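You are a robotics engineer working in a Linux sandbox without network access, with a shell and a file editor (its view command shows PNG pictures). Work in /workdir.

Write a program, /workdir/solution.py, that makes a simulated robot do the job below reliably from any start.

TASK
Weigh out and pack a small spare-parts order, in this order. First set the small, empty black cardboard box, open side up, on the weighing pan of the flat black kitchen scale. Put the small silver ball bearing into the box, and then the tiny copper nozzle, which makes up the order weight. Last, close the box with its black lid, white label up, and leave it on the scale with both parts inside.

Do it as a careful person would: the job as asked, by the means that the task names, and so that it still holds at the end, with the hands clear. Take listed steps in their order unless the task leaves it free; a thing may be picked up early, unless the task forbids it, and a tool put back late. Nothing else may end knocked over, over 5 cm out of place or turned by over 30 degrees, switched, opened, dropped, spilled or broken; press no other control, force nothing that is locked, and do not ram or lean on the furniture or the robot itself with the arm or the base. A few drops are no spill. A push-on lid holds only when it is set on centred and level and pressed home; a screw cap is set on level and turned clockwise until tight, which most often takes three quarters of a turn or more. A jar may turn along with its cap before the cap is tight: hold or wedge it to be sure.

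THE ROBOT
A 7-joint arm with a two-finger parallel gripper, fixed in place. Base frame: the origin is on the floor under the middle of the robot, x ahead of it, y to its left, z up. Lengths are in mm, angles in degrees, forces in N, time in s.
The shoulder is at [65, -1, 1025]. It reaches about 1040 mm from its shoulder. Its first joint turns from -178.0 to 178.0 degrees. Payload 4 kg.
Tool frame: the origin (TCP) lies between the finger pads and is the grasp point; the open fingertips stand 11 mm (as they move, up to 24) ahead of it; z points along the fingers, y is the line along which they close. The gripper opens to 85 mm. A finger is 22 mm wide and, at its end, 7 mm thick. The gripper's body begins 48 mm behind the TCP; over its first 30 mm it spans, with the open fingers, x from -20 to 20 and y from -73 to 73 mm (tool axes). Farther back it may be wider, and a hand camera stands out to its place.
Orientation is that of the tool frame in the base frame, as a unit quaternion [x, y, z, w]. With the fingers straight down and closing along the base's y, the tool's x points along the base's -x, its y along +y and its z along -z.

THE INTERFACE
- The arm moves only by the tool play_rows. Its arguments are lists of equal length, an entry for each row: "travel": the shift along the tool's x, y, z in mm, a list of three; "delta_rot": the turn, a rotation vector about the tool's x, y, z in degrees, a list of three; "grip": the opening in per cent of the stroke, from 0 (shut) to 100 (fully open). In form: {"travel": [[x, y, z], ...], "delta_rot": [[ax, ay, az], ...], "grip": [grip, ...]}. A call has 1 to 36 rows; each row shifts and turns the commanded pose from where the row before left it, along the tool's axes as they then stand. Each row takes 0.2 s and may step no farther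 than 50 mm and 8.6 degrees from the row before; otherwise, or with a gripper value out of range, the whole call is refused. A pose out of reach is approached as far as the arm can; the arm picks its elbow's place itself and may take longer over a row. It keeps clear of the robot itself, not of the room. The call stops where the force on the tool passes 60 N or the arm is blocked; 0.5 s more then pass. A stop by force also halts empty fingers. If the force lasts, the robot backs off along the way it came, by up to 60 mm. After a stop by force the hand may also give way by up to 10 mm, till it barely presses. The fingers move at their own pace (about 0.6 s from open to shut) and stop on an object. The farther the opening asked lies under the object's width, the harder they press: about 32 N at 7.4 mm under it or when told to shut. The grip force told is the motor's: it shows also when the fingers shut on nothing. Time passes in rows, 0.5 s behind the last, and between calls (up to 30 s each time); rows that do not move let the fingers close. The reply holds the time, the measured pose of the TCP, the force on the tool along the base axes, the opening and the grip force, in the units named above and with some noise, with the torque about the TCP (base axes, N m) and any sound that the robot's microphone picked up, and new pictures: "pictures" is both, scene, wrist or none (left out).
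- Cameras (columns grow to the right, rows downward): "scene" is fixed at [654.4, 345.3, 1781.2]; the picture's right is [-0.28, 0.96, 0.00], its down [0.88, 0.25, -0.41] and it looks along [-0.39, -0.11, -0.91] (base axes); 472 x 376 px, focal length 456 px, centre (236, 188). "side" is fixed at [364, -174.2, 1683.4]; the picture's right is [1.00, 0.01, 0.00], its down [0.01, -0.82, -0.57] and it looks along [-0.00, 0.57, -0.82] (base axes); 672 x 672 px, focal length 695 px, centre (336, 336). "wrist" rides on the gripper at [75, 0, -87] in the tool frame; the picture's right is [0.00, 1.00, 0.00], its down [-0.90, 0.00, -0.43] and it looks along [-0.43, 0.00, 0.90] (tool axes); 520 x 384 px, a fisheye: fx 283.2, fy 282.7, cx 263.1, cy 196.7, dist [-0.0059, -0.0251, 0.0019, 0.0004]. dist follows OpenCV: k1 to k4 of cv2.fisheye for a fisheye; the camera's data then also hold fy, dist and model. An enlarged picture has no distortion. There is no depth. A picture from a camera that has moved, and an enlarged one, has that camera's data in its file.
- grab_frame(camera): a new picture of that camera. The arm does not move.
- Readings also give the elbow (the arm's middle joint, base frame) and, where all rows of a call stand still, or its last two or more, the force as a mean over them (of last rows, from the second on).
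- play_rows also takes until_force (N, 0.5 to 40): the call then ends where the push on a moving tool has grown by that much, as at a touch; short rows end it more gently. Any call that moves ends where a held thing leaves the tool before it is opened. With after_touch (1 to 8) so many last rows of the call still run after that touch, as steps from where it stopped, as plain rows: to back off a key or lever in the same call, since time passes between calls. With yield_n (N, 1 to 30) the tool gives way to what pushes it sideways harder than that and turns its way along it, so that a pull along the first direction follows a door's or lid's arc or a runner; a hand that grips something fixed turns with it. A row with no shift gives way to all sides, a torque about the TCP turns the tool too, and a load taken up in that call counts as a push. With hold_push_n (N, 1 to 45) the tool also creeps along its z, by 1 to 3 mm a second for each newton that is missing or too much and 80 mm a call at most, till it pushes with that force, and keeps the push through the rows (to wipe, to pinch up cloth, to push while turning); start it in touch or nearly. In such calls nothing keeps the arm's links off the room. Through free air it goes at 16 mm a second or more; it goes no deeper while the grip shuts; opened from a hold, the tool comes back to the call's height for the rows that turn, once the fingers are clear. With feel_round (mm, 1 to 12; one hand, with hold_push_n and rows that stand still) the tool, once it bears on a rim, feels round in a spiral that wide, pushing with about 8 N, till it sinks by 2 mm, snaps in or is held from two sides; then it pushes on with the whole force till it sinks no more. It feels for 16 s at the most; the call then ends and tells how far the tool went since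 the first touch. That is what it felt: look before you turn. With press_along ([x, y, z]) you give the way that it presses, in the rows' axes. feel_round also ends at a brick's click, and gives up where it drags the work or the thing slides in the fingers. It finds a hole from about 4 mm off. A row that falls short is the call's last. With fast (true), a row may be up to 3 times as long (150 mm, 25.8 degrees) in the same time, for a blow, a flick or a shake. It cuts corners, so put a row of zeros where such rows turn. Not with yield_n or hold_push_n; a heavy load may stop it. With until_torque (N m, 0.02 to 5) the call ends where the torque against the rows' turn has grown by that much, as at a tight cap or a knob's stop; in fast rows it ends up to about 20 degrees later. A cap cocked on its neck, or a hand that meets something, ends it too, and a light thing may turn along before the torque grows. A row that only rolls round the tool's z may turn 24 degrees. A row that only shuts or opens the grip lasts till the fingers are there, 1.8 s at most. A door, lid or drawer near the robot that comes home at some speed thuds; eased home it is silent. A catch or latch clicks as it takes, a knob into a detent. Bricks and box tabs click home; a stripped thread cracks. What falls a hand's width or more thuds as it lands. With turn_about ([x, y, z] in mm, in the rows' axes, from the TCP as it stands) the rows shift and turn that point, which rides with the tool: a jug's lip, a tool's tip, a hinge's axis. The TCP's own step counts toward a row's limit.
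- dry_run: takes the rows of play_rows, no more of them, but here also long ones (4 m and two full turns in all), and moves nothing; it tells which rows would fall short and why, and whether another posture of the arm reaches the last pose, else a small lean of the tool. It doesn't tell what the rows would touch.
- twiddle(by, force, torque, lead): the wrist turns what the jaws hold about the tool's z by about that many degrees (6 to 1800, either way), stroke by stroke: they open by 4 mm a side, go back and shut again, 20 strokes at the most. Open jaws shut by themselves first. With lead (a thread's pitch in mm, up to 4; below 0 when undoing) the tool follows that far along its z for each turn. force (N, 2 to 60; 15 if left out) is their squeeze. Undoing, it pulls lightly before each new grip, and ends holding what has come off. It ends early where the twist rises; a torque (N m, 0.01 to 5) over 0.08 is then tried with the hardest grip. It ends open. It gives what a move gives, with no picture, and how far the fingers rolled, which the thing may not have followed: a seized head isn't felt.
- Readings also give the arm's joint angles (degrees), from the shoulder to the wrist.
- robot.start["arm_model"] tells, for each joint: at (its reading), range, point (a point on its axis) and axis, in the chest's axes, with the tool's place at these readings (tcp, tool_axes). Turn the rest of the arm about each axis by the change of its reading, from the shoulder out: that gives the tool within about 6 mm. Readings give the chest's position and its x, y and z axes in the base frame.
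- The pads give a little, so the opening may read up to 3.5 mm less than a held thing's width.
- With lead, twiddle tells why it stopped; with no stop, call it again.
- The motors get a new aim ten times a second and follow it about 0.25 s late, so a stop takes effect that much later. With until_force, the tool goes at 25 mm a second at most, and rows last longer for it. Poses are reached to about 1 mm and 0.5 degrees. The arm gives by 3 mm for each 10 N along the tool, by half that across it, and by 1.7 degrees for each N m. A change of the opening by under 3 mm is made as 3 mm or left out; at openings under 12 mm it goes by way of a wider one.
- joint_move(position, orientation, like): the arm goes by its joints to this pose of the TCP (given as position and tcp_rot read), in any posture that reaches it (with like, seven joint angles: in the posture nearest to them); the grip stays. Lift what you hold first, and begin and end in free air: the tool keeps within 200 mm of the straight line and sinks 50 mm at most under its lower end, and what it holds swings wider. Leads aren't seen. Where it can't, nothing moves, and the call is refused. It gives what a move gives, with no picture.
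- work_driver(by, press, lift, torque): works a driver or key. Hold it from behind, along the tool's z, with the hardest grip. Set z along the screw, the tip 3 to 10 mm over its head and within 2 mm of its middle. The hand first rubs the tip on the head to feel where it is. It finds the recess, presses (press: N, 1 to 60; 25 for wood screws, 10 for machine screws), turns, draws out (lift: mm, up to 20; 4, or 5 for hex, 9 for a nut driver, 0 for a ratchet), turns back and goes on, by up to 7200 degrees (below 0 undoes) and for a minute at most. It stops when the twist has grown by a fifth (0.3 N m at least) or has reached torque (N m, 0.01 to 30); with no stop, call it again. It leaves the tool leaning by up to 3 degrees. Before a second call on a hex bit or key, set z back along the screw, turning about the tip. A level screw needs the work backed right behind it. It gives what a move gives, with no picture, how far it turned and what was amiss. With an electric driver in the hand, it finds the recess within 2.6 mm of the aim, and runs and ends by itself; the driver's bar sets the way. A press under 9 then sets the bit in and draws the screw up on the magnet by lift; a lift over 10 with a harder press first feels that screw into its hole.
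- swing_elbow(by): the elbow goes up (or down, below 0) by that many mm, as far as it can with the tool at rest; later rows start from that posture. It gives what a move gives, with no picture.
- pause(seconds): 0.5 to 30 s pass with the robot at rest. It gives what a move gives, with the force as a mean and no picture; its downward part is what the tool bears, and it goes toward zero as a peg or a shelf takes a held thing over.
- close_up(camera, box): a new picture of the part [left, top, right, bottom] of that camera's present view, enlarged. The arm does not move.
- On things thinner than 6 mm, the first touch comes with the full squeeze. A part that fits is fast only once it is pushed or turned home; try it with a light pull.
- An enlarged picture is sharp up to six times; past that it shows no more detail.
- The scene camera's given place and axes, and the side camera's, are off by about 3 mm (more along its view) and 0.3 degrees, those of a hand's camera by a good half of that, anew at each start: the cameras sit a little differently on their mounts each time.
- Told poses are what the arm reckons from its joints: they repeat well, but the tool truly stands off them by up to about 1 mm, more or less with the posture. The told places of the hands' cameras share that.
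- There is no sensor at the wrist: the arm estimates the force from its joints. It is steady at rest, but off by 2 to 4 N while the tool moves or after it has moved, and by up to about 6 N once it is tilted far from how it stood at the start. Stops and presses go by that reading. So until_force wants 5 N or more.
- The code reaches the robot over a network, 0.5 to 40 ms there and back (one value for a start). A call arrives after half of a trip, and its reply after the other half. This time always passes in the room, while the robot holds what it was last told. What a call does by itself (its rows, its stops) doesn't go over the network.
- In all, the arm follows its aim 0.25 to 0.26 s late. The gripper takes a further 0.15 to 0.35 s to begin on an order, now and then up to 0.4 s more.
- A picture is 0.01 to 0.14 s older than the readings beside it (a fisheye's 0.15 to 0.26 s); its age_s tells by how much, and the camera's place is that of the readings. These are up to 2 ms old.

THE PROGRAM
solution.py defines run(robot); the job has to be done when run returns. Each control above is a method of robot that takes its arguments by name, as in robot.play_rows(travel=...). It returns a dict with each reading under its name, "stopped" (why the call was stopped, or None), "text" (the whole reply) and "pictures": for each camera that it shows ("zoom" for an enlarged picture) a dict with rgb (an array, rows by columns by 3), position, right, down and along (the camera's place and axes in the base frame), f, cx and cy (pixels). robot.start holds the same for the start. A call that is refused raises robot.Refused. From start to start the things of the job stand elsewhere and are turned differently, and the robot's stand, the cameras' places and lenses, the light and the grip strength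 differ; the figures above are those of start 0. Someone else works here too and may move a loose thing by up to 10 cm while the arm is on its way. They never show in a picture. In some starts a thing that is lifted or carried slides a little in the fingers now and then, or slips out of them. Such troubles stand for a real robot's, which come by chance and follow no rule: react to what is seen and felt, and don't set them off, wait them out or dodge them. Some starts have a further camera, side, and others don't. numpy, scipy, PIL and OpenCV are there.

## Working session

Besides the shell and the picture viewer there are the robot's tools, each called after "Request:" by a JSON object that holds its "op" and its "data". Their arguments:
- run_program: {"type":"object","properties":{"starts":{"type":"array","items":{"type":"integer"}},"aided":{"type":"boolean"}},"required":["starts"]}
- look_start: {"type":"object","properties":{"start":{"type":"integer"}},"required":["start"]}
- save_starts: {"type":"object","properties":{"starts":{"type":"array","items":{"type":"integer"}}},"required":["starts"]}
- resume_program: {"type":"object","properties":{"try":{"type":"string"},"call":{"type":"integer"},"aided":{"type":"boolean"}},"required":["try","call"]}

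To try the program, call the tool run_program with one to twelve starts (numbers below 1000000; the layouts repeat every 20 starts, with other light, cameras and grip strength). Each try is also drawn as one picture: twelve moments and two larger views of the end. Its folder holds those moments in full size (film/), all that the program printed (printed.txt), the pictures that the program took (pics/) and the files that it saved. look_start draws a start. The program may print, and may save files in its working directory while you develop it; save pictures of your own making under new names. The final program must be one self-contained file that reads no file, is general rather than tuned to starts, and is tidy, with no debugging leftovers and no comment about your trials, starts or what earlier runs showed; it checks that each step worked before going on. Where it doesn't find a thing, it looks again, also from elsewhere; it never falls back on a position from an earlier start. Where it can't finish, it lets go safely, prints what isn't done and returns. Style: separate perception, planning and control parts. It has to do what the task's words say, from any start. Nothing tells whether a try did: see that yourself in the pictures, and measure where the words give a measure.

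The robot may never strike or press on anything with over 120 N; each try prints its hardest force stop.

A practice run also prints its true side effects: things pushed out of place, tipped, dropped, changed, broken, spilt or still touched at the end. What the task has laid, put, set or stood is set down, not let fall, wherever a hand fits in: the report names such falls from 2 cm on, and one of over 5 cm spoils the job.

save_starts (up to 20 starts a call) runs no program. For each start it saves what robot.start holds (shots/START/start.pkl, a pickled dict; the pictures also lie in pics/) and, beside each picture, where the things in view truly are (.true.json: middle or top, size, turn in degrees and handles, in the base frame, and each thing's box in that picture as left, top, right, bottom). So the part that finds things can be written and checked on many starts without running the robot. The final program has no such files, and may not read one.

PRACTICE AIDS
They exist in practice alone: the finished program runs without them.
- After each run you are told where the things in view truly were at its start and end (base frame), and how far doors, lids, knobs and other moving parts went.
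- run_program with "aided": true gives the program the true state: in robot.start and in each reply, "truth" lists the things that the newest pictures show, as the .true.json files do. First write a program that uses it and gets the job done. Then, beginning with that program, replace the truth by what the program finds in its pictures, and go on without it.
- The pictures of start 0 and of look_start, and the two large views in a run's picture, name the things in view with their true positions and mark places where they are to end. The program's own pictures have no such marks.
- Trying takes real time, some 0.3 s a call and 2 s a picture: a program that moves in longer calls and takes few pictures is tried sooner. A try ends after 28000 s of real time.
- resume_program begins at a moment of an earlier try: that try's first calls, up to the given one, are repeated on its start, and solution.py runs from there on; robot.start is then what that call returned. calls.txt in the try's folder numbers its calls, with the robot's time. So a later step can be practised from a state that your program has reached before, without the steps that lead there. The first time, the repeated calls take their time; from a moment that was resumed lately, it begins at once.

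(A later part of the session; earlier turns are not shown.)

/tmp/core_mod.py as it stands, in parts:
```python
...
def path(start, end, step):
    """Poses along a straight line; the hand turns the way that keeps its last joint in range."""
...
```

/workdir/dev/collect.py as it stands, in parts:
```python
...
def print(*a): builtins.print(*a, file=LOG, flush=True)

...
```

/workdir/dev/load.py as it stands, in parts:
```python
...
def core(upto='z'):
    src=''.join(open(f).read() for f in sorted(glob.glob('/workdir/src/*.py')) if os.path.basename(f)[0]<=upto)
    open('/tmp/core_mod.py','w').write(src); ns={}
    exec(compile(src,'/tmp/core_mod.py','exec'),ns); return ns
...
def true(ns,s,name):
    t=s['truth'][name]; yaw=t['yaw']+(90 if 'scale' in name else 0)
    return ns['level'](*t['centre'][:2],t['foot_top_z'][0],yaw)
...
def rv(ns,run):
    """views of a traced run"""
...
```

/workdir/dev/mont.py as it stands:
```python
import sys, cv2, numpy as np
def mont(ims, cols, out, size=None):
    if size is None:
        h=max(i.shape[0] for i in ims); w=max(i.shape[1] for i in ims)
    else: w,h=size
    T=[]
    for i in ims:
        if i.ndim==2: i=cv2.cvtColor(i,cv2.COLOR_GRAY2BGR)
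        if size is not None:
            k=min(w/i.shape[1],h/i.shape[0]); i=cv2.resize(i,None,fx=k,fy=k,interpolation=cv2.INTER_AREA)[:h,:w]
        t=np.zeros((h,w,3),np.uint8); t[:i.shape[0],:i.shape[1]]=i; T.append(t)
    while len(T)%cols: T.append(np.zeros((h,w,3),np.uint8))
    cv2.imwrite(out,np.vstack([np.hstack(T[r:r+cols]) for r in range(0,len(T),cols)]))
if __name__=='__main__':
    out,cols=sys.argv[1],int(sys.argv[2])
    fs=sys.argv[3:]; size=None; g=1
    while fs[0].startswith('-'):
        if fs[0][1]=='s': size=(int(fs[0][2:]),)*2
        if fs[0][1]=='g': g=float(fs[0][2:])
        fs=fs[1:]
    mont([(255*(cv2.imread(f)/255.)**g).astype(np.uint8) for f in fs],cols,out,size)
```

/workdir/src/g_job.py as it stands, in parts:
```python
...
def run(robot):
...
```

Request:
{"op": "run_program", "data": {"starts": [4,6,7,8,9,10,11,12], "aided": true}}

```text
start 4: the program ran to its end; ended at 203 s after 149 calls; force stops 0; side effects: none; picture: runs/011_start4/film.png
truly, at the start (base frame, mm): nozzle box middle [641.0, 82.0, 887.0], turned 173.0 degrees; kitchen scale pan top [444.0, 473.0, 898.0], turned -45.0 degrees; ball bearing middle [525.0, 359.0, 883.0], turned 149.0 degrees; copper nozzle middle [438.0, 284.0, 886.0], turned 18.0 degrees; nozzle box lid middle [620.0, 352.0, 886.0], turned -37.0 degrees; kitchen scale tare button middle [409.0, 360.0, 899.0], slid to -0.0 (shut 0.0, open 2.0); kitchen scale middle [431.0, 460.0, 889.0], turned -45.0 degrees
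truly, at the end (base frame, mm): nozzle box middle [442.0, 472.0, 905.0], turned -135.0 degrees; kitchen scale pan top [444.0, 473.0, 898.0], turned -45.0 degrees; ball bearing middle [443.0, 466.0, 903.0], turned -123.0 degrees; copper nozzle middle [451.0, 482.0, 906.0], turned 38.0 degrees; nozzle box lid middle [442.0, 472.0, 908.0], turned 45.0 degrees; kitchen scale middle [431.0, 460.0, 889.0], turned -45.0 degrees; kitchen scale tare button middle [409.0, 360.0, 899.0], slid to -0.0 (shut 0.0, open 2.0); frame corner screw middle [352.0, 666.0, 902.0], turned to 0.0 degrees (shut 0.0, open 1440.0); frame corner middle [390.0, 673.0, 889.0], turned -45.0 degrees; steel parts dish middle [721.0, 460.0, 901.0], turned -45.0 degrees; orange test cube middle [700.0, 608.0, 890.0], turned 5.0 degrees; white test cube middle [741.0, 586.0, 890.0], turned -20.0 degrees; blue test cube middle [759.0, 545.0, 890.0], turned -45.0 degrees; glass wash jar middle [261.0, 785.0, 925.0], turned -45.0 degrees; filament dryer cord middle [684.0, 743.0, 891.0]; filament dryer dial middle [512.0, 837.0, 923.0], turned to 0.0 degrees (shut 0.0, open 180.0)
truly, parts that move: kitchen scale tare button slides from 0 (shut) to 2 (open) mm: -0 at the start, -0 to -0 on the way, -0 at the end; spares case latch slides from 0 (shut) to 26 (open) mm: 0 at the start, 0 to 0 on the way, 0 at the end; spares case lid turns from 0 (shut) to 96 (open) degrees: -0 at the start, -0 to -0 on the way, -0 at the end; frame corner screw turns from 0 (shut) to 1440 (open) degrees: 0 at the start, 0 to 0 on the way, 0 at the end; filament dryer dial turns from 0 (shut) to 180 (open) degrees: 0 at the start, 0 to 0 on the way, 0 at the end
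Trying again: there is nothing under the box.
Done: the box stands closed on the scale with the bearing and the nozzle in it.

start 6: the program ran to its end; ended at 194 s after 147 calls; force stops 0; side effects: none; picture: runs/011_start6/film.png
truly, at the start (base frame, mm): nozzle box middle [554.0, 210.0, 887.0], turned 22.0 degrees; kitchen scale pan top [409.0, 508.0, 898.0], turned -45.0 degrees; ball bearing middle [761.0, 121.0, 883.0], turned 15.0 degrees; copper nozzle middle [636.0, 207.0, 886.0], turned 133.0 degrees; nozzle box lid middle [433.0, 359.0, 886.0], turned 41.0 degrees
truly, at the end (base frame, mm): nozzle box middle [408.0, 510.0, 905.0], turned 45.0 degrees; kitchen scale pan top [409.0, 508.0, 898.0], turned -45.0 degrees; ball bearing middle [410.0, 504.0, 903.0], turned 174.0 degrees; copper nozzle middle [417.0, 520.0, 906.0], turned 165.0 degrees; nozzle box lid middle [408.0, 510.0, 908.0], turned 45.0 degrees; kitchen scale middle [396.0, 495.0, 889.0], turned -45.0 degrees; kitchen scale tare button middle [374.0, 395.0, 899.0], slid to -0.0 (shut 0.0, open 2.0); frame corner screw middle [317.0, 702.0, 902.0], turned to 0.0 degrees (shut 0.0, open 1440.0); frame corner middle [354.0, 708.0, 889.0], turned -45.0 degrees; steel parts dish middle [686.0, 495.0, 901.0], turned -45.0 degrees; orange test cube middle [664.0, 644.0, 890.0], turned 5.0 degrees; white test cube middle [705.0, 621.0, 890.0], turned -20.0 degrees; blue test cube middle [724.0, 580.0, 890.0], turned -45.0 degrees; glass wash jar middle [226.0, 820.0, 925.0], turned -45.0 degrees; filament dryer cord middle [649.0, 778.0, 891.0]; filament dryer dial middle [476.0, 873.0, 923.0], turned to 0.0 degrees (shut 0.0, open 180.0)
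truly, parts that move: kitchen scale tare button slides from 0 (shut) to 2 (open) mm: -0 at the start, -0 to -0 on the way, -0 at the end; spares case latch slides from 0 (shut) to 26 (open) mm: 0 at the start, 0 to 0 on the way, 0 at the end; spares case lid turns from 0 (shut) to 96 (open) degrees: -0 at the start, -0 to -0 on the way, -0 at the end; frame corner screw turns from 0 (shut) to 1440 (open) degrees: 0 at the start, 0 to 0 on the way, 0 at the end; filament dryer dial turns from 0 (shut) to 180 (open) degrees: 0 at the start, 0 to 0 on the way, 0 at the end; printer door turns from 0 (shut) to 100 (open) degrees: 57.1 at the start, 57.1 to 57.1 on the way, 57.1 at the end; printer menu dial turns from 0 (shut) to 240 (open) degrees: 0 at the start, 0 to 0 on the way, 0 at the end
Trying again: the thing slipped out of the fingers.
Done: the box stands closed on the scale with the bearing and the nozzle in it.

start 7: the program ran to its end; ended at 176 s after 126 calls; force stops 0; side effects: none; picture: runs/011_start7/film.png
truly, at the start (base frame, mm): nozzle box middle [610.0, 458.0, 887.0], turned 167.0 degrees; kitchen scale pan top [444.0, 543.0, 898.0], turned -45.0 degrees; ball bearing middle [684.0, 169.0, 883.0], turned -69.0 degrees; copper nozzle middle [624.0, 335.0, 886.0], turned 78.0 degrees; nozzle box lid middle [402.0, 313.0, 886.0], turned 7.0 degrees
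truly, at the end (base frame, mm): nozzle box middle [441.0, 546.0, 905.0], turned -135.0 degrees; kitchen scale pan top [444.0, 543.0, 898.0], turned -45.0 degrees; ball bearing middle [442.0, 541.0, 903.0], turned 53.0 degrees; copper nozzle middle [450.0, 558.0, 906.0], turned 103.0 degrees; nozzle box lid middle [441.0, 547.0, 908.0], turned 45.0 degrees; kitchen scale middle [431.0, 531.0, 889.0], turned -45.0 degrees; kitchen scale tare button middle [409.0, 431.0, 899.0], slid to -0.0 (shut 0.0, open 2.0); frame corner screw middle [352.0, 737.0, 902.0], turned to 0.0 degrees (shut 0.0, open 1440.0); frame corner middle [389.0, 744.0, 889.0], turned -45.0 degrees; steel parts dish middle [721.0, 531.0, 901.0], turned -45.0 degrees; orange test cube middle [700.0, 679.0, 890.0], turned 5.0 degrees; white test cube middle [741.0, 656.0, 890.0], turned -20.0 degrees; blue test cube middle [759.0, 615.0, 890.0], turned -45.0 degrees; glass wash jar middle [261.0, 856.0, 925.0], turned -45.0 degrees; filament dryer cord middle [684.0, 813.0, 891.0]; filament dryer dial middle [512.0, 908.0, 923.0], turned to 0.0 degrees (shut 0.0, open 180.0)
truly, parts that move: spares case latch slides from 0 (shut) to 26 (open) mm: 0 at the start, 0 to 0 on the way, 0 at the end; spares case lid turns from 0 (shut) to 96 (open) degrees: -0 at the start, -0 to -0 on the way, -0 at the end; kitchen scale tare button slides from 0 (shut) to 2 (open) mm: -0 at the start, -0 to -0 on the way, -0 at the end; frame corner screw turns from 0 (shut) to 1440 (open) degrees: 0 at the start, 0 to 0 on the way, 0 at the end; printer door turns from 0 (shut) to 100 (open) degrees: 57.1 at the start, 57.1 to 57.1 on the way, 57.1 at the end; filament dryer dial turns from 0 (shut) to 180 (open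) degrees: 0 at the start, 0 to 0 on the way, 0 at the end
Done: the box stands closed on the scale with the bearing and the nozzle in it.

start 8: the program ran to its end; ended at 180 s after 128 calls; force stops 0; side effects: none; picture: runs/011_start8/film.png
truly, at the start (base frame, mm): nozzle box middle [497.0, 91.0, 887.0], turned -137.0 degrees; kitchen scale pan top [373.0, 472.0, 898.0], turned -45.0 degrees; ball bearing middle [542.0, 253.0, 883.0], turned 99.0 degrees; copper nozzle middle [569.0, 160.0, 886.0], turned 166.0 degrees; nozzle box lid middle [709.0, 127.0, 886.0], turned 150.0 degrees; spares case latch middle [733.0, 266.0, 965.0], slid to 0.0 (shut 0.0, open 26.0); spares case lid middle [805.0, 278.0, 977.0], turned to -0.0 degrees (shut 0.0, open 96.0); kitchen scale tare button middle [339.0, 360.0, 899.0], slid to -0.0 (shut 0.0, open 2.0); spares case middle [803.0, 278.0, 924.0], turned -80.0 degrees; steel parts dish middle [651.0, 460.0, 901.0], turned -45.0 degrees; kitchen scale middle [361.0, 460.0, 889.0], turned -45.0 degrees
truly, at the end (base frame, mm): nozzle box middle [373.0, 477.0, 905.0], turned -134.0 degrees; kitchen scale pan top [373.0, 472.0, 898.0], turned -45.0 degrees; ball bearing middle [374.0, 472.0, 903.0], turned -158.0 degrees; copper nozzle middle [381.0, 489.0, 906.0], turned -157.0 degrees; nozzle box lid middle [373.0, 477.0, 908.0], turned -134.0 degrees; kitchen scale middle [361.0, 460.0, 889.0], turned -45.0 degrees; kitchen scale tare button middle [339.0, 360.0, 899.0], slid to -0.0 (shut 0.0, open 2.0); frame corner screw middle [281.0, 666.0, 902.0], turned to 0.0 degrees (shut 0.0, open 1440.0); frame corner middle [319.0, 673.0, 889.0], turned -45.0 degrees; steel parts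 dish middle [651.0, 460.0, 901.0], turned -45.0 degrees; orange test cube middle [629.0, 608.0, 890.0], turned 5.0 degrees; white test cube middle [670.0, 585.0, 890.0], turned -20.0 degrees; blue test cube middle [689.0, 544.0, 890.0], turned -45.0 degrees; glass wash jar middle [191.0, 785.0, 925.0], turned -45.0 degrees; filament dryer cord middle [614.0, 742.0, 891.0]; spares case latch middle [733.0, 266.0, 965.0], slid to 0.0 (shut 0.0, open 26.0)
truly, parts that move: spares case latch slides from 0 (shut) to 26 (open) mm: 0 at the start, 0 to 0 on the way, 0 at the end; spares case lid turns from 0 (shut) to 96 (open) degrees: -0 at the start, -0 to -0 on the way, -0 at the end; kitchen scale tare button slides from 0 (shut) to 2 (open) mm: -0 at the start, -0 to -0 on the way, -0 at the end; frame corner screw turns from 0 (shut) to 1440 (open) degrees: 0 at the start, 0 to 0 on the way, 0 at the end; printer door turns from 0 (shut) to 100 (open) degrees: 57.1 at the start, 57.1 to 57.1 on the way, 57.1 at the end; printer menu dial turns from 0 (shut) to 240 (open) degrees: 0 at the start, 0 to 0 on the way, 0 at the end
Done: the box stands closed on the scale with the bearing and the nozzle in it.

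start 9: the program ran to its end; ended at 223 s after 177 calls; force stops 0; side effects: none; picture: runs/011_start9/film.png
truly, at the start (base frame, mm): nozzle box middle [579.0, 364.0, 887.0], turned -157.0 degrees; kitchen scale pan top [444.0, 473.0, 898.0], turned -45.0 degrees; ball bearing middle [702.0, 59.0, 883.0], turned -5.0 degrees; copper nozzle middle [430.0, 269.0, 886.0], turned -13.0 degrees; nozzle box lid middle [631.0, 82.0, 886.0], turned -124.0 degrees; kitchen scale tare button middle [409.0, 360.0, 899.0], slid to -0.0 (shut 0.0, open 2.0); kitchen scale middle [431.0, 460.0, 889.0], turned -45.0 degrees
truly, at the end (base frame, mm): nozzle box middle [442.0, 477.0, 905.0], turned -135.0 degrees; kitchen scale pan top [444.0, 473.0, 898.0], turned -45.0 degrees; ball bearing middle [443.0, 471.0, 903.0], turned 180.0 degrees; copper nozzle middle [451.0, 488.0, 906.0], turned -22.0 degrees; nozzle box lid middle [442.0, 477.0, 908.0], turned -135.0 degrees; kitchen scale middle [431.0, 460.0, 889.0], turned -45.0 degrees; kitchen scale tare button middle [409.0, 360.0, 899.0], slid to -0.0 (shut 0.0, open 2.0); frame corner screw middle [352.0, 666.0, 902.0], turned to 0.0 degrees (shut 0.0, open 1440.0); frame corner middle [390.0, 673.0, 889.0], turned -45.0 degrees; steel parts dish middle [721.0, 460.0, 901.0], turned -45.0 degrees; orange test cube middle [700.0, 608.0, 890.0], turned 5.0 degrees; white test cube middle [741.0, 586.0, 890.0], turned -20.0 degrees; blue test cube middle [759.0, 545.0, 890.0], turned -45.0 degrees; glass wash jar middle [261.0, 785.0, 925.0], turned -45.0 degrees; filament dryer cord middle [684.0, 743.0, 891.0]; filament dryer dial middle [512.0, 837.0, 923.0], turned to 0.0 degrees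 (shut 0.0, open 180.0)
truly, parts that move: kitchen scale tare button slides from 0 (shut) to 2 (open) mm: -0 at the start, -0 to -0 on the way, -0 at the end; spares case latch slides from 0 (shut) to 26 (open) mm: 0 at the start, 0 to 0 on the way, 0 at the end; spares case lid turns from 0 (shut) to 96 (open) degrees: -0 at the start, -0 to -0 on the way, -0 at the end; frame corner screw turns from 0 (shut) to 1440 (open) degrees: 0 at the start, 0 to 0 on the way, 0 at the end; filament dryer dial turns from 0 (shut) to 180 (open) degrees: 0 at the start, 0 to 0 on the way, 0 at the end
Trying again: the box has moved.
Trying again: the thing slipped out of the fingers.
Trying again: the thing slipped out of the fingers.
Done: the box stands closed on the scale with the bearing and the nozzle in it.

start 10: the program ran to its end; ended at 170 s after 123 calls; force stops 0; side effects: none; picture: runs/011_start10/film.png
truly, at the start (base frame, mm): nozzle box middle [424.0, 234.0, 887.0], turned 158.0 degrees; kitchen scale pan top [409.0, 508.0, 898.0], turned -45.0 degrees; ball bearing middle [574.0, 137.0, 883.0], turned 143.0 degrees; copper nozzle middle [578.0, 279.0, 886.0], turned -49.0 degrees; nozzle box lid middle [346.0, 332.0, 886.0], turned 144.0 degrees; kitchen scale tare button middle [374.0, 395.0, 899.0], slid to -0.0 (shut 0.0, open 2.0); kitchen scale middle [396.0, 495.0, 889.0], turned -45.0 degrees
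truly, at the end (base frame, mm): nozzle box middle [411.0, 513.0, 905.0], turned -135.0 degrees; kitchen scale pan top [409.0, 508.0, 898.0], turned -45.0 degrees; ball bearing middle [412.0, 509.0, 903.0], turned -97.0 degrees; copper nozzle middle [419.0, 525.0, 906.0], turned -15.0 degrees; nozzle box lid middle [410.0, 513.0, 908.0], turned -135.0 degrees; kitchen scale middle [396.0, 495.0, 889.0], turned -45.0 degrees; kitchen scale tare button middle [374.0, 395.0, 899.0], slid to -0.0 (shut 0.0, open 2.0); frame corner screw middle [317.0, 702.0, 902.0], turned to 0.0 degrees (shut 0.0, open 1440.0); frame corner middle [354.0, 708.0, 889.0], turned -45.0 degrees; steel parts dish middle [686.0, 495.0, 901.0], turned -45.0 degrees; orange test cube middle [664.0, 644.0, 890.0], turned 5.0 degrees; white test cube middle [705.0, 621.0, 890.0], turned -20.0 degrees; blue test cube middle [724.0, 580.0, 890.0], turned -45.0 degrees; glass wash jar middle [226.0, 820.0, 925.0], turned -45.0 degrees; filament dryer cord middle [649.0, 778.0, 891.0]
truly, parts that move: kitchen scale tare button slides from 0 (shut) to 2 (open) mm: -0 at the start, -0 to -0 on the way, -0 at the end; spares case latch slides from 0 (shut) to 26 (open) mm: 0 at the start, 0 to 0 on the way, 0 at the end; spares case lid turns from 0 (shut) to 96 (open) degrees: -0 at the start, -0 to -0 on the way, -0 at the end; frame corner screw turns from 0 (shut) to 1440 (open) degrees: 0 at the start, 0 to 0 on the way, 0 at the end
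Done: the box stands closed on the scale with the bearing and the nozzle in it.

start 11: the program ran to its end; ended at 169 s after 121 calls; force stops 0; side effects: none; picture: runs/011_start11/film.png
truly, at the start (base frame, mm): nozzle box middle [586.0, 282.0, 887.0], turned -180.0 degrees; kitchen scale pan top [408.0, 579.0, 898.0], turned -45.0 degrees; ball bearing middle [647.0, 316.0, 883.0], turned 146.0 degrees; copper nozzle middle [239.0, 475.0, 886.0], turned -58.0 degrees; nozzle box lid middle [635.0, 211.0, 886.0], turned -151.0 degrees; kitchen scale tare button middle [374.0, 466.0, 899.0], slid to -0.0 (shut 0.0, open 2.0); kitchen scale middle [396.0, 566.0, 889.0], turned -45.0 degrees
truly, at the end (base frame, mm): nozzle box middle [407.0, 581.0, 905.0], turned -134.0 degrees; kitchen scale pan top [408.0, 579.0, 898.0], turned -45.0 degrees; ball bearing middle [408.0, 576.0, 903.0], turned -107.0 degrees; copper nozzle middle [416.0, 594.0, 906.0], turned -74.0 degrees; nozzle box lid middle [407.0, 582.0, 908.0], turned -134.0 degrees; kitchen scale middle [396.0, 566.0, 889.0], turned -45.0 degrees; kitchen scale tare button middle [374.0, 466.0, 899.0], slid to -0.0 (shut 0.0, open 2.0); frame corner screw middle [316.0, 772.0, 902.0], turned to 0.0 degrees (shut 0.0, open 1440.0); frame corner middle [354.0, 779.0, 889.0], turned -45.0 degrees; steel parts dish middle [686.0, 566.0, 901.0], turned -45.0 degrees; orange test cube middle [664.0, 714.0, 890.0], turned 5.0 degrees; white test cube middle [705.0, 692.0, 890.0], turned -20.0 degrees; blue test cube middle [724.0, 651.0, 890.0], turned -45.0 degrees; glass wash jar middle [226.0, 891.0, 925.0], turned -45.0 degrees; filament dryer cord middle [649.0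, 849.0, 891.0]; filament dryer dial middle [476.0, 943.0, 923.0], turned to 0.0 degrees (shut 0.0, open 180.0)
truly, parts that move: kitchen scale tare button slides from 0 (shut) to 2 (open) mm: -0 at the start, -0 to -0 on the way, -0 at the end; spares case latch slides from 0 (shut) to 26 (open) mm: 0 at the start, 0 to 0 on the way, 0 at the end; spares case lid turns from 0 (shut) to 96 (open) degrees: -0 at the start, -0 to -0 on the way, -0 at the end; frame corner screw turns from 0 (shut) to 1440 (open) degrees: 0 at the start, 0 to 0 on the way, 0 at the end; filament dryer dial turns from 0 (shut) to 180 (open) degrees: 0 at the start, 0 to 0 on the way, 0 at the end; printer door turns from 0 (shut) to 100 (open) degrees: 57.1 at the start, 57.1 to 57.1 on the way, 57.1 at the end
Done: the box stands closed on the scale with the bearing and the nozzle in it.

start 12: the program ran to its end; ended at 243 s after 190 calls; force stops 0; side effects: none; picture: runs/011_start12/film.png
truly, at the start (base frame, mm): nozzle box middle [365.0, 367.0, 887.0], turned -94.0 degrees; kitchen scale pan top [444.0, 543.0, 898.0], turned -45.0 degrees; ball bearing middle [751.0, 255.0, 883.0], turned 48.0 degrees; copper nozzle middle [542.0, 156.0, 886.0], turned 94.0 degrees; nozzle box lid middle [532.0, 224.0, 886.0], turned 47.0 degrees; kitchen scale tare button middle [409.0, 431.0, 899.0], slid to -0.0 (shut 0.0, open 2.0); kitchen scale middle [431.0, 531.0, 889.0], turned -45.0 degrees; spares case latch middle [803.0, 337.0, 965.0], slid to 0.0 (shut 0.0, open 26.0)
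truly, at the end (base frame, mm): nozzle box middle [444.0, 548.0, 905.0], turned -135.0 degrees; kitchen scale pan top [444.0, 543.0, 898.0], turned -45.0 degrees; ball bearing middle [445.0, 543.0, 903.0], turned -158.0 degrees; copper nozzle middle [454.0, 559.0, 906.0], turned -75.0 degrees; nozzle box lid middle [444.0, 549.0, 908.0], turned 45.0 degrees; kitchen scale middle [431.0, 531.0, 889.0], turned -45.0 degrees; kitchen scale tare button middle [409.0, 431.0, 899.0], slid to -0.0 (shut 0.0, open 2.0); frame corner screw middle [352.0, 737.0, 902.0], turned to 0.0 degrees (shut 0.0, open 1440.0); frame corner middle [389.0, 744.0, 889.0], turned -45.0 degrees; steel parts dish middle [721.0, 531.0, 901.0], turned -45.0 degrees; orange test cube middle [700.0, 679.0, 890.0], turned 5.0 degrees; white test cube middle [741.0, 656.0, 890.0], turned -20.0 degrees; blue test cube middle [759.0, 615.0, 890.0], turned -45.0 degrees; glass wash jar middle [261.0, 856.0, 925.0], turned -45.0 degrees; filament dryer cord middle [684.0, 813.0, 891.0]; filament dryer dial middle [512.0, 908.0, 923.0], turned to 0.0 degrees (shut 0.0, open 180.0)
truly, parts that move: kitchen scale tare button slides from 0 (shut) to 2 (open) mm: -0 at the start, -0 to -0 on the way, -0 at the end; spares case latch slides from 0 (shut) to 26 (open) mm: 0 at the start, 0 to 0 on the way, 0 at the end; spares case lid turns from 0 (shut) to 96 (open) degrees: -0 at the start, -0 to -0 on the way, -0 at the end; frame corner screw turns from 0 (shut) to 1440 (open) degrees: 0 at the start, 0 to 0 on the way, 0 at the end; filament dryer dial turns from 0 (shut) to 180 (open) degrees: 0 at the start, 0 to 0 on the way, 0 at the end
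Trying again: the thing slipped out of the fingers.
Trying again: the thing slipped out of the fingers.
Trying again: the thing slipped out of the fingers.
Done: the box stands closed on the scale with the bearing and the nozzle in it.
```

```bash
cd /workdir && echo S4; grep -n -B14 -A16 "^let_go" runs/011_start4/log.txt | cut -c1-200 | head -60; for s in 6 9 12; do echo S$s; grep -B2 "^let_go" runs/011_start$s/log.txt | grep -v "^let_go" | cut -c1-210; done
```

```text
S4
38-pick( box ([442.7 468.6 909.2 y45.0 t0.0],[442.7 468.6 909.2 y-135.0 t0.0])) -> None 0.9s TRUE [641.0, 81.0, 888.0] y173.0 t0 foot880.0
39-plan_detour([640.8  81.8 908.4] [442.7 468.6 908.4]  arr(551, 551)) -> [475.4 338.9 908.4] 0.0s
40-   #31 play_ n3 [640.6 81.3 933.4 y-6.9 t0.2] w39.2/20.4 F[-2.0, 1.2, 0.1] j3=-3.3 j4=64.1 t62.5  
41-   #32 play_ n12 [476.2 339.8 934.4 y-6.8 t0.2] w39.2/19.9 F[-2.0, 0.1, -1.3] j3=-4.3 j4=76.9 t65.4  
42-   #33 play_ n8 [443.7 468.9 934.8 y44.7 t0.4] w39.2/19.8 F[-1.6, 1.2, -0.1] j3=-17.3 j4=58.3 t67.5  
43-   #34 play_ n2 [443.8 469.0 930.7 y45.0 t0.4] w39.2/20.1 F[-2.2, 0.4, 1.3] j3=-17.4 j4=58.8 t68.5  
44-   #35 play_ n10 [444.1 469.5 921.9 y45.0 t0.3] w39.2/20.2 F[-1.6, 0.2, 7.3] j3=-17.2 j4=59.4 t71.0  
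45-   #36 play_ n3 [443.8 469.1 946.3 y45.1 t0.4] w39.2/19.8 F[-1.1, 0.7, -0.7] j3=-17.3 j4=56.9 t72.1  
46-   #37 play_ n17 [641.4 81.6 945.5 y-6.7 t0.3] w39.2/19.4 F[-1.5, -0.5, 0.3] j3=-3.9 j4=62.8 t76.0  
47-   #38 play_ n4 [641.1 81.8 911.9 y-6.7 t0.4] w39.2/19.8 F[-2.2, 1.4, 0.9] j3=-3.8 j4=66.4 t77.4  
48-   #39 play_ n10 [641.8 82.2 903.9 y-6.7 t0.3] w39.2/19.3 F[-1.1, 2.4, 1.6] j3=-3.8 j4=66.9 t80.0 stopped in row 10: the force on the tool changed b 
49-   #40 play_ n2 [641.8 82.2 904.0 y-6.7 t0.4] w39.2/19.6 F[-0.8, 2.4, 0.9] j3=-3.8 j4=66.9 t81.0  
50-   #41 play_ n1 [641.8 82.2 904.0 y-6.7 t0.4] w51.2/0.1 F[-0.9, 2.4, 0.6] j3=-3.8 j4=66.9 t82.1  
51-   #42 play_ n4 [641.4 81.8 946.5 y-6.7 t0.4] w51.2/0.1 F[-2.2, 0.2, -1.0] j3=-3.8 j4=62.8 t83.4  
52:let_go() -> None 0.0s
53-   #43 play_ n7 [611.1 78.0 1027.6 y8.0 t25.4] w85.1/0.1 F[-2.1, 0.7, -1.2] j3=-8.3 j4=93.3 t85.3  
54-find( box V14 [641.9  82.3 882.6] 16 True) -> 0.99[641.9 82.3 878.4 y0.0 t0.0] 0.0s TRUE [642.0, 82.0, 887.0] y173.0 t0 foot880.0
55-find( box V15 [641.9  82.3 878.4] 12) -> 1.00[642.2 81.4 880.4 y173.3 t0.0] 0.5s TRUE [642.0, 82.0, 887.0] y173.0 t0 foot880.0
56-locate( box) -> ([642.2 81.4 880.4 y173.3 t0.0],V14) 0.6s TRUE [642.0, 82.0, 887.0] y173.0 t0 foot880.0
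57-contents( V16 [642.2 81.4 880.4 y173.3 t0.0]) -> {} 0.0s
58-next_step() -> set_box 0.6s
59-   #47 play_ n2 [612.2 76.6 1027.4 y8.0 t25.3] w85.1/0.1 F[-3.4, 1.1, -1.3] j3=-8.3 j4=93.2 t87.0  
60-find( box V17 [642.2  81.4 880.4] 16 True) -> 0.99[642.2 81.4 878.4 y0.0 t0.0] 0.0s TRUE [642.0, 82.0, 887.0] y173.0 t0 foot880.0
61-find( box V18 [642.2  81.4 878.4] 12) -> 1.00[642.4 81.4 880.5 y173.3 t0.0] 0.5s TRUE [642.0, 82.0, 887.0] y173.0 t0 foot880.0
62-locate( box) -> ([642.4 81.4 880.5 y173.3 t0.0],V17) 0.6s TRUE [642.0, 82.0, 887.0] y173.0 t0 foot880.0
63-plan_grip(box [642.4 81.4 880.5 y173.3 t0.0] arr(5, 3) 878.41 ([442.7 468.6 908.4 y45.0 t0.0],[442.7 468.6 908.4 y-135.0 t0.0]) False) -> grip[0.0 0.0 25.8 y180.0 t0.0]w39.5 0.0s TRUE [642.0, 82.0,
64-   #50 play_ n7 [641.9 81.6 947.7 y-6.8 t0.2] w51.2/0.2 F[-0.8, 1.4, 0.3] j3=-3.3 j4=62.3 t89.6  
65-confirm( box V19 [642.4 81.4 880.5 y173.3 t0.0]) -> [642.0 81.3 879.1 y173.4 t0.0] 0.1s TRUE [642.0, 82.0, 887.0] y173.0 t0 foot880.0
66-   #52 play_ n3 [641.0 80.9 924.4 y-6.8 t0.3] w51.2/0.1 F[-1.3, 0.3, 1.3] j3=-3.3 j4=65.0 t90.8  
67-   #53 play_ n2 [642.5 81.4 925.7 y-6.8 t0.2] w51.2/0.0 F[-1.0, 0.8, 0.2] j3=-3.4 j4=63.9 t91.8  
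68-   #54 play_ n2 [642.5 81.4 924.5 y-6.8 t0.2] w51.2/0.0 F[-1.4, 0.4, -0.1] j3=-3.3 j4=64.0 t92.7  
S6
   #58 play_ n1 [563.9 352.1 947.9 y76.5 t3.0] w27.9/0.1 F[-1.2, 0.3, 0.7] j3=-18.5 j4=58.1 t95.5  
   #59 play_ n4 [564.9 352.1 990.0 y76.5 t3.0] w27.9/0.1 F[-0.6, 2.6, 1.2] j3=-18.6 j4=52.4 t96.8  
S9
pick( box ([441.8 473.9 908.2 y45.0 t0.0],[441.8 473.9 908.2 y-135.0 t0.0])) RAISED Setback the box has moved TRUE [635.0, 344.0, 887.0] y-156.0 t0 foot880.0
   #24 play_ n4 [578.3 364.5 990.3 y22.8 t0.3] w51.3/0.0 F[-0.9, 0.8, -1.3] j3=-15.1 j4=40.5 t56.5  
--
   #68 play_ n1 [524.9 373.4 947.0 y114.2 t0.0] w28.1/0.2 F[2.3, 0.2, -0.7] j3=-30.0 j4=58.9 t105.3  
   #69 play_ n4 [525.1 373.6 989.0 y114.2 t0.0] w28.1/0.1 F[-0.1, -0.7, -0.6] j3=-30.2 j4=53.4 t106.6  
--
   #139 play_ n1 [557.7 282.4 945.9 y55.9 t0.4] w50.8/0.2 F[0.0, 0.3, 0.2] j3=-11.6 j4=65.9 t183.2  
   #140 play_ n4 [557.8 282.3 987.8 y55.9 t0.2] w50.8/0.0 F[0.7, 0.5, 0.3] j3=-11.7 j4=60.8 t184.5  
S12
   #59 play_ n1 [562.4 430.5 945.9 y85.5 t5.2] w28.1/0.0 F[0.5, -0.2, -0.7] j3=-21.8 j4=45.5 t97.1  
   #60 play_ n4 [562.7 429.9 987.5 y85.4 t5.2] w28.1/0.1 F[1.0, -0.2, 0.0] j3=-21.7 j4=39.0 t98.5  
--
   #83 play_ n1 [490.0 497.9 947.9 y135.2 t0.3] w28.1/0.0 F[0.5, 0.2, 0.1] j3=-26.5 j4=36.7 t121.0  
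   #84 play_ n4 [489.6 498.1 989.5 y135.2 t0.3] w28.1/0.0 F[0.0, 1.2, -0.2] j3=-26.1 j4=28.5 t122.3  
--
   #154 play_ n1 [550.0 305.2 947.5 y47.5 t0.1] w50.8/0.1 F[-0.7, 0.6, 0.7] j3=-5.8 j4=65.1 t205.6  
   #155 play_ n4 [550.0 305.0 989.8 y47.5 t0.1] w50.8/0.1 F[-0.9, -0.6, 0.2] j3=-5.9 j4=60.0 t206.9  
```

```bash
cd /workdir && cat > dev/replay.py <<'E'
import sys,time; sys.path.insert(0,'/workdir/dev')
from load import *
NM={"box":"nozzle box","lid":"nozzle box lid","bearing":"ball bearing","nozzle":"copper nozzle"}
def calls(ns,run):
    V=rv(ns,run); K={k.name:k for k in (ns['THE_BOX'],ns['THE_LID'],ns['THE_BEARING'],ns['THE_NOZZLE'])}
    def un(x):
        return {'pose':lambda:ns['Pose'](x[1],x[2]),'kind':lambda:K[x[1]],'view':lambda:x[1],'raw':lambda:x[1]}[x[0]]()
    for c in pickle.load(open(f'/workdir/runs/{run}/scene_calls.pkl','rb')):
        sc=ns['Scene'](ns['Bench'](*c['bench'])); sc.scale=un(c['scale']); c['scene']=sc
        c['vi']=[x[1] for x in c['args'] if x[0]=='view'][0]; c['V']=V
        c['kind']=([x[1] for x in c['args'] if x[0]=='kind'] or [None])[0]
        c['get']=lambda c=c:[V[x[1]] if x[0]=='view' else un(x) for x in c['args']]
        yield c
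def runs(*pre): return sorted(os.path.basename(r) for p in pre for r in glob.glob(f'/workdir/runs/{p}*') if os.path.exists(r+'/scene_calls.pkl'))
E
cat > dev/t_acc.py <<'E'
from replay import *
from multiprocessing import Pool
ns=core('f'); kind=sys.argv[1]
def one(run):
    out=[]
    for c in calls(ns,run):
        if c['kind']!=kind or (c['name']=='find' and len(c['args'])>4): continue
        a=c['get'](); r=getattr(c['scene'],c['name'])(*a); sc=1
        if r is not None and c['name']=='find': sc,r=r
        t=true(ns,c,NM[kind]); v=a[1]
        d=np.linalg.norm(v.camera.p-t.p)
        if r is None: out.append(f"{c['vi']}{c['name'][0]}:None"); continue
        e=r.p-t.p
        out.append(f"{c['vi']}{c['name'][0]}{'P' if t.p[2]>890 else ''}{d:.0f}:({e[0]:.1f},{e[1]:.1f},{e[2]:.1f})"+(f"s{sc:.2f}" if sc<0.95 else ""))
    return run[:3]+run[9:]+' '+' '.join(out)
if __name__=='__main__':
    cv2.setNumThreads(1)
    for l in Pool(4).map(one,runs(*sys.argv[2:])): print(l)
E
nproc; cd dev && time python3 t_acc.py box 011
```

```text
2
01110 8f258:(1.0,-0.5,0.2) 11f257:(0.5,-0.4,0.4) 12c171:(-0.0,-0.7,-0.7) 13c133:(0.3,-0.9,-0.8) 15fP239:(0.5,-0.5,-1.0) 21cP136:(0.7,-0.3,-0.3) 23fP240:(0.9,-0.8,-0.8) 30cP138:(0.2,-1.1,-0.5) 32fP240:(0.8,-0.6,-1.2) 38cP131:(1.0,-0.9,-1.1)
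01111 8f258:(0.3,0.0,0.6) 11f259:(0.4,-0.1,0.6) 12c174:(-0.1,0.0,-0.1) 13c137:(-0.1,0.0,-1.1) 15fP243:(0.3,-0.1,-1.5) 21cP137:(-0.1,-0.8,-1.6) 23fP243:(0.7,0.3,-1.4) 30cP140:(0.1,-1.0,-2.0) 32fP243:(0.5,0.1,-1.4) 38cP138:(-0.1,-0.2,-0.8)
01112 8f259:(-0.2,0.2,0.9) 11f259:(-0.0,0.2,0.8) 12c174:(0.2,0.2,-0.2) 13c136:(-0.1,0.3,-0.5) 15fP242:(-0.7,-0.1,-1.2) 22fP242:(-0.7,-0.0,-0.6) 30fP243:(-0.6,-0.2,-1.2) 36cP137:(-0.5,-0.4,-1.0) 38fP243:(-0.9,0.1,-1.1) 45cP139:(-0.7,-0.2,-0.7) 47fP243:(-0.6,0.1,-0.9) 55fP241:(-0.7,-0.0,-1.2) 62cP135:(-1.3,-0.1,-1.2)
0114 8f256:(0.4,-0.3,0.7) 11f256:(0.3,-0.5,0.4) 12c169:(0.3,-1.6,-1.2) 13c130:(-0.2,-0.2,-1.6) 15f255:(0.2,-0.6,0.4) 18f255:(0.4,-0.6,0.5) 19c168:(-0.0,-0.7,-0.9) 20c130:(-0.2,-0.3,-0.8) 22fP238:(0.4,-0.7,-0.6) 28cP134:(0.9,-0.8,-1.4) 30fP239:(0.7,-0.7,-0.6) 37cP135:(-0.0,-0.7,-0.8) 39fP239:(0.4,-0.6,-1.1) 45cP132:(0.1,-0.7,-1.4)
0116 8f256:(-0.2,-0.2,0.9) 11f257:(-0.3,-0.3,1.2) 12c172:(-0.8,-0.5,-0.8) 13c135:(-0.2,-0.1,-0.9) 15fP241:(0.7,-0.3,-0.6) 22fP242:(0.9,-0.2,-0.6) 29cP137:(0.8,-0.7,-0.9) 31fP243:(0.4,-0.7,-0.8) 38cP139:(-0.0,-0.4,-0.2) 40fP243:(0.2,-0.4,-0.8) 46cP133:(0.7,-1.2,-0.6)
0117 8f255:(-0.7,-0.3,0.9) 11f255:(-0.7,-0.4,0.4) 12c173:(0.4,-0.3,-0.9) 13c134:(-0.0,-0.4,-0.7) 15fP240:(-0.7,-0.5,-1.1) 21cP136:(-0.7,-0.1,-0.7) 23fP242:(-1.0,-0.5,-1.4) 30cP136:(-1.5,-0.0,-1.2) 32fP241:(-1.0,-0.8,-1.2) 38cP134:(-1.0,-0.5,-1.2)
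0118 8f255:(-0.4,0.8,1.3) 11f255:(0.3,-0.4,1.2) 12c171:(0.6,-0.4,0.4) 13c133:(1.0,-0.5,-0.7) 15fP239:(0.5,-0.2,-0.3) 21cP136:(0.6,-0.3,-0.5) 23fP241:(0.6,-0.3,-0.9) 30cP136:(-0.0,-0.6,-0.8) 32fP241:(0.4,-0.3,-0.4) 38cP135:(0.6,-0.3,-0.4)
0119 8f258:(1.3,1.2,1.1) 11f257:(-0.5,0.4,0.4) 12c:None 15f256:(-1.0,-0.4,-0.4) 18f256:(-0.9,-0.3,0.1) 19c169:(-0.6,-0.6,-1.1) 20c132:(-0.4,-1.2,-1.1) 22fP238:(-0.6,0.0,-1.0) 29fP240:(-0.6,-0.4,-1.0) 36cP134:(-0.2,-0.5,-1.0) 38fP239:(-0.3,-0.3,-1.0) 45cP135:(-0.2,-0.5,-1.1) 47fP239:(-0.2,0.1,-0.8) 55fP237:(-0.3,-0.4,-1.1) 62cP134:(-0.6,-0.1,-0.9)
real	0m16.468s
user	0m29.402s
sys	0m0.484s
```

```bash
cd /workdir && grep -h "^is_closed" runs/01[01]_*/log.txt | sed -E 's/is_closed\(\[([0-9.]+) ([0-9.]+) ([0-9.]+) y(\S+) t([0-9.]+)\] \[([0-9.]+) ([0-9.]+) ([0-9.]+) .*-> (\w+).*/\3 \8 \5 \9/' | awk '{printf "%.1f/t%s/%s  ", $1-$2-4, $3, $4} END{print ""}'; cd dev; python3 t_acc.py lid 011;  python3 t_acc.py bearing 011; python3 t_acc.py nozzle 011
```

```text
-0.8/t0.5/True  0.2/t0.1/True  -1.2/t0.3/True  -0.2/t0.1/True  0.2/t0.6/True  0.0/t0.3/True  -0.3/t0.3/True  0.0/t0.4/True  -1.3/t0.4/True  -1.4/t0.1/True  0.7/t0.3/True  1.0/t0.7/True  -0.6/t0.4/True  0.9/t0.3/True  0.0/t0.2/True  0.2/t0.2/True  0.7/t0.2/True  0.8/t0.5/True  -0.2/t0.5/True  -0.2/t0.2/True  -0.2/t0.3/True  -0.4/t0.3/True  -0.4/t0.5/True  0.0/t0.2/True  -0.4/t0.4/True  0.1/t0.3/True  
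01110 35f257:(0.1,0.0,-0.8) 36c166:(-0.0,-0.2,-0.6) 37c129:(-0.2,-0.7,-0.7) 42fP162:(0.3,0.0,-0.1)
01111 35f260:(-0.3,0.7,0.3) 36c173:(0.0,-0.8,-1.5) 37c135:(-0.1,-0.7,-1.4) 42fP166:(1.2,-0.6,0.1)
01112 50f261:(-0.4,1.0,-1.3) 51c171:(-0.3,0.7,-0.6) 52c135:(-0.1,0.3,-1.0) 53f:None 59f259:(-0.9,0.5,-1.0) 60c171:(-1.2,-0.0,-1.1) 61c134:(-0.7,0.2,-0.7) 66fP166:(-0.8,0.3,-1.0)
0114 42f256:(0.2,-0.6,-0.2) 43c168:(-0.0,-0.3,-0.0) 44c131:(-0.2,-0.2,-1.0) 49fP161:(0.4,-0.2,-0.6)
0116 43f260:(-0.0,0.1,-0.3) 44c168:(-0.1,0.3,-1.2) 45c131:(-0.0,0.2,-0.7) 50fP166:(0.1,-0.1,-0.8)
0117 35f259:(-1.4,-0.3,-1.2) 36c168:(-1.1,-0.6,-0.7) 37c133:(-0.6,-0.2,-1.6) 42fP164:(-0.1,-0.5,-1.6)
0118 35f258:(0.8,-1.1,0.1) 36c168:(-0.4,-1.2,-0.3) 37c132:(0.3,-1.0,-0.4) 42fP164:(0.3,0.2,-0.4)
0119 50f258:(-0.3,1.8,-0.4) 51c170:(-0.4,0.4,-1.1) 52c131:(-0.4,0.2,-1.4) 53f:None 59f257:(-0.2,-0.3,-0.7) 60c168:(-0.5,-0.5,-1.4) 61c130:(-0.4,-0.5,-1.1) 66fP163:(-0.9,0.3,-0.8)
01110 18f258:(0.7,0.6,0.3) 19c171:(0.3,0.2,-0.6) 20c133:(0.3,-0.1,-0.1)
01111 18f260:(0.0,0.2,-0.1) 19c174:(0.2,-0.0,-0.5) 20c137:(0.0,-0.6,-1.0)
01112 18f260:(-0.8,0.7,0.6) 19c179:(-0.4,0.6,0.6) 20c139:(-0.2,0.4,-0.1) 26f260:(-0.6,0.8,0.6) 27c173:(-0.5,0.4,0.4) 28c137:(-0.0,0.7,0.1) 33fP243:(-0.5,0.2,0.8) 34cP173:(-0.3,0.4,0.6) 35cP137:(-0.2,0.5,0.5)
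0114 25f256:(-0.3,0.3,-0.2) 26c168:(-0.5,0.1,-0.8) 27c132:(-0.6,0.5,0.3)
0116 18f258:(-0.3,-1.1,0.7) 19c176:(0.0,-1.1,0.3) 20c138:(0.8,-0.8,0.5) 26f260:(0.5,-1.2,0.6) 27c173:(0.1,-0.4,-0.2) 28c136:(0.6,-0.2,0.2)
0117 18f258:(-1.1,0.6,-0.0) 19c171:(-1.4,0.8,-1.2) 20c134:(-0.4,0.2,0.1)
0118 18f257:(0.2,-0.4,1.1) 19c170:(0.3,-0.5,0.7) 20c134:(0.2,-0.2,0.4)
0119 25f258:(1.4,0.5,0.8) 26c170:(0.3,0.2,-0.3) 27c134:(0.6,-0.0,-0.2) 33f258:(-0.2,0.2,0.4) 34c170:(-0.0,-0.5,-1.2) 35c132:(0.1,-0.2,-0.4)
01110 26f258:(0.6,-0.2,-0.1) 28c170:(0.9,-0.6,-0.1) 29c133:(1.0,-0.6,-0.1)
01111 26f261:(0.3,0.5,-1.0) 28c172:(1.1,0.2,-1.0) 29c136:(0.4,0.7,-1.0)
01112 41f260:(-0.8,0.4,0.5) 43c172:(-1.0,0.2,0.5) 44c136:(-0.9,-0.0,0.5)
0114 33f258:(0.3,0.2,0.3) 35c169:(1.1,-0.1,0.3) 36c132:(1.0,0.9,0.3)
0116 34f260:(-0.3,0.1,0.2) 36c172:(-0.1,0.9,0.2) 37c134:(0.7,0.3,0.2)
0117 26f260:(-0.4,-0.3,0.1) 28c171:(0.1,-0.2,0.1) 29c134:(0.4,-0.4,0.1)
0118 26f257:(-0.4,-0.8,0.4) 28c169:(0.1,-1.0,0.4) 29c133:(-0.2,-0.8,0.4)
0119 41f257:(-0.2,0.2,-0.4) 43c168:(-0.1,0.1,-0.4) 44c131:(0.5,0.4,-0.4)
```

```bash
cd /workdir && tail -42 runs/011_start11/log.txt | cut -c1-190
```

```text
find( lid V1 [561.1  88.1 879. ] 280 True) -> 0.91[635.5 210.8 879.0 y-152.0 t0.0] 0.6s TRUE [635.0, 211.0, 886.0] y-151.0 t0 foot880.0
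find( lid V2 [718.6 115.8 879. ] 280 True) -> 0.89[636.5 209.9 879.0 y-152.0 t0.0] 0.6s TRUE [635.0, 211.0, 886.0] y-151.0 t0 foot880.0
find( lid V3 [607.9 383.9 879. ] 280 True) -> 0.86[635.3 211.6 879.0 y-152.0 t0.0] 0.6s TRUE [635.0, 211.0, 886.0] y-151.0 t0 foot880.0
find( lid V4 [477.3 292.3 879. ] 280 True) -> 0.92[633.7 211.2 879.0 y-152.0 t0.0] 1.1s TRUE [635.0, 211.0, 886.0] y-151.0 t0 foot880.0
find( lid V5 [315.6 439.9 879. ] 280 True) -> None 0.5s TRUE [635.0, 211.0, 886.0] y-151.0 t0 foot880.0
find( lid V6 [395.  578.1 879. ] 280 True) -> None 1.1s TRUE [635.0, 211.0, 886.0] y-151.0 t0 foot880.0
   #95 play_ n12 [606.0 201.1 1028.0 y20.3 t25.6] w84.8/0.1 F[2.0, -1.1, -1.0] j3=-5.4 j4=88.8 t140.0  
find( lid V34 [633.7 211.2 879. ] 16 True) -> 0.90[635.1 212.0 879.0 y-152.0 t0.0] 0.0s TRUE [635.0, 211.0, 886.0] y-151.0 t0 foot880.0
find( lid V35 [635.1 212.  879. ] 12) -> 1.00[634.7 211.7 880.3 y-150.7 t0.3] 0.0s TRUE [635.0, 211.0, 886.0] y-151.0 t0 foot880.0
locate( lid) -> ([634.7 211.7 880.3 y-150.7 t0.3],V34) 4.5s TRUE [635.0, 211.0, 886.0] y-151.0 t0 foot880.0
plan_grip(lid [634.7 211.7 880.3 y-150.7 t0.3] arr(106, 3) 879.01 ([407.5 577.1 920.6 y45.3 t0.0],[407.5 577.1 920.6 y-134.7 t0.0]) False) -> grip[0.0 0.0 25.1 y180.0 t0.0]w44.8 0.0s TRUE [6
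   #98 play_ n6 [635.8 212.7 946.5 y29.5 t0.5] w56.9/0.0 F[1.9, -0.7, -1.2] j3=-6.3 j4=54.6 t141.9  
confirm( lid V36 [634.7 211.7 880.3 y-150.7 t0.3]) -> [635.0 210.2 878.5 y-150.8 t0.2] 0.0s TRUE [635.0, 211.0, 886.0] y-151.0 t0 foot880.0
   #100 play_ n3 [635.9 211.0 922.5 y29.4 t0.3] w56.9/0.0 F[1.4, 1.0, 0.5] j3=-6.0 j4=57.6 t143.1  
   #101 play_ n2 [635.1 210.5 923.9 y29.1 t0.3] w56.9/0.0 F[1.7, 0.8, -1.5] j3=-5.9 j4=57.8 t144.0  
   #102 play_ n5 [635.2 210.5 903.9 y29.1 t0.3] w56.9/0.1 F[1.6, 1.3, -0.8] j3=-5.8 j4=59.7 t145.6  
confirm( lid V37 [635.0 210.2 878.5 y-150.8 t0.2]) -> [634.9 210.3 878.6 y-150.8 t0.1] 0.0s TRUE [635.0, 211.0, 886.0] y-151.0 t0 foot880.0
   #104 play_ n2 [635.2 210.5 904.0 y29.1 t0.3] w56.9/0.0 F[1.5, 1.3, -0.7] j3=-5.8 j4=59.8 t146.5  
   #105 play_ n1 [635.3 210.5 904.2 y29.0 t0.2] w43.9/16.0 F[1.3, 0.5, -0.8] j3=-5.8 j4=59.4 t147.8  
pick( lid ([407.5 577.1 920.6 y45.3 t0.0],[407.5 577.1 920.6 y-134.7 t0.0])) -> None 4.7s TRUE [635.0, 211.0, 887.0] y-151.0 t0 foot880.0
plan_detour([634.9 210.3 920.6] [361.7 530.9 920.6]  arr(551, 551)) -> [489.4 473.6 920.6] 0.0s
   #106 play_ n4 [634.9 210.3 946.2 y29.0 t0.2] w43.9/16.5 F[0.3, -0.2, -3.5] j3=-5.9 j4=54.9 t149.2  
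   #107 play_ n12 [489.8 474.9 945.7 y29.0 t0.2] w43.9/15.8 F[1.9, -0.3, -1.5] j3=-5.4 j4=44.8 t152.1  
   #108 play_ n6 [362.6 532.5 946.5 y44.9 t0.1] w43.9/15.8 F[2.0, 0.8, -1.5] j3=-9.0 j4=54.6 t153.8  
confirm( box V38 [407.5 577.1 896.6 y45.3 t0.0]) -> [406.9 576.8 897.2 y45.4 t0.0] 0.1s TRUE [407.0, 577.0, 905.0] y-135.0 t0 foot898.0
recheck_box() -> [406.9 576.8 897.2 y45.4 t0.0] 0.1s TRUE [407.0, 577.0, 905.0] y-135.0 t0 foot898.0
measure_lid() -> [362.5 532.4 921.9 y-135.1 t0.2] 0.0s TRUE [362.0, 533.0, 929.0] y-135.0 t0 foot923.0
   #111 play_ n4 [408.4 571.0 950.1 y45.3 t8.1] w43.9/15.7 F[2.2, -0.1, -0.6] j3=-11.3 j4=45.7 t155.4  
measure_lid() -> [407.6 574.2 925.6 y-134.8 t8.1] 0.0s TRUE [407.0, 574.0, 933.0] y-135.0 t8 foot922.0
   #113 play_ n2 [407.3 570.6 946.8 y45.3 t8.1] w43.9/16.3 F[1.1, 0.0, -0.7] j3=-11.3 j4=46.4 t156.3  
   #114 play_ n16 [406.7 581.0 933.4 y45.7 t0.3] w43.9/16.1 F[1.1, 0.5, -1.5] j3=-7.9 j4=29.3 t160.1  
   #115 play_ n13 [407.7 581.2 924.9 y45.6 t0.3] w44.9/19.2 F[0.8, -0.2, 4.4] j3=-7.9 j4=30.7 t163.2  
measure_lid() -> [407.6 581.2 900.6 y-134.4 t0.4] 0.0s TRUE [407.0, 582.0, 908.0] y-134.0 t0 foot902.0
is_closed([407.6 581.2 900.6 y-134.4 t0.4] [406.9 576.8 897.2 y45.4 t0.0]) -> True 0.0s
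   #117 play_ n2 [407.8 581.3 924.9 y45.6 t0.3] w44.9/18.5 F[1.0, 0.1, 4.4] j3=-7.9 j4=30.7 t164.2  
   #118 play_ n1 [407.9 581.2 925.1 y45.6 t0.3] w57.1/0.2 F[1.4, 0.2, -0.7] j3=-7.9 j4=30.2 t165.7  
   #119 play_ n4 [406.9 581.0 963.7 y45.6 t0.3] w57.1/0.1 F[0.2, 0.4, -2.0] j3=-7.7 j4=22.4 t167.0  
   #120 play_ n6 [391.9 550.7 956.2 y59.0 t25.5] w85.2/0.1 F[1.9, 0.4, -1.2] j3=-13.4 j4=83.5 t168.9  
find( lid V42 [406.9 576.8 897.2] 35) -> 1.00[408.2 581.4 902.1 y-134.2 t0.3] 0.1s TRUE [407.0, 582.0, 908.0] y-134.0 t0 foot902.0
lid_on_box() -> [408.2 581.4 902.1 y-134.2 t0.3] 0.1s TRUE [407.0, 582.0, 908.0] y-134.0 t0 foot902.0
is_closed([408.2 581.4 902.1 y-134.2 t0.3] [406.9 576.8 897.2 y45.4 t0.0]) -> True 0.0s
next_step() -> None 0.1s
```

```bash
cd /workdir && python3 -c "
import cv2
a=cv2.imread('start0/pics/000_side.png'); b=cv2.imread('runs/010_start4/film.png'); print(a.shape,b.shape)
cv2.imwrite('v/a.png',cv2.resize(a,None,fx=1.7,fy=1.7,interpolation=cv2.INTER_CUBIC)[200:900])
"; grep -il goal shots/0/pics/* start0/pics/* runs/011_start11/* 2>/dev/null | head; cat shots/0/pics/*side*.true.json | head -c 900
```

```text
(672, 672, 3) (1000, 1280, 3)
runs/011_start11/solution.py
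runs/011_start11/views.pkl
{"time_s": 0.0, "things": [{"name": "nozzle box", "centre": [331.0, 342.0, 887.0], "size": [54.0, 40.0, 15.0], "yaw": -33.0, "tilt": 0, "foot_top_z": [880.0, 895.0], "box": [290, 337, 339, 381]}, {"name": "kitchen scale pan", "top": [409.0, 508.0, 898.0], "size": [146.0, 140.0], "yaw": -45.0}, {"name": "ball bearing", "centre": [581.0, 100.0, 883.0], "size": [22.0, 22.0, 7.0], "yaw": -64.0, "tilt": 0, "foot_top_z": [880.0, 887.0], "box": [515, 525, 535, 545]}, {"name": "copper nozzle", "centre": [605.0, 151.0, 886.0], "size": [8.0, 7.0, 12.0], "yaw": -85.0, "tilt": 0, "foot_top_z": [880.0, 892.0], "box": [535, 489, 543, 497]}, {"name": "nozzle box lid", "centre": [536.0, 199.0, 886.0], "size": [59.0, 45.0, 13.0], "yaw": 132.0, "tilt": 0, "foot_top_z": [880.0, 893.0], "box": [447, 427, 508, 486]}, {"name": "kitchen scale tare button", "centre": [374.0, 395.0, 899.0], "handles": [[374.0, 3
```

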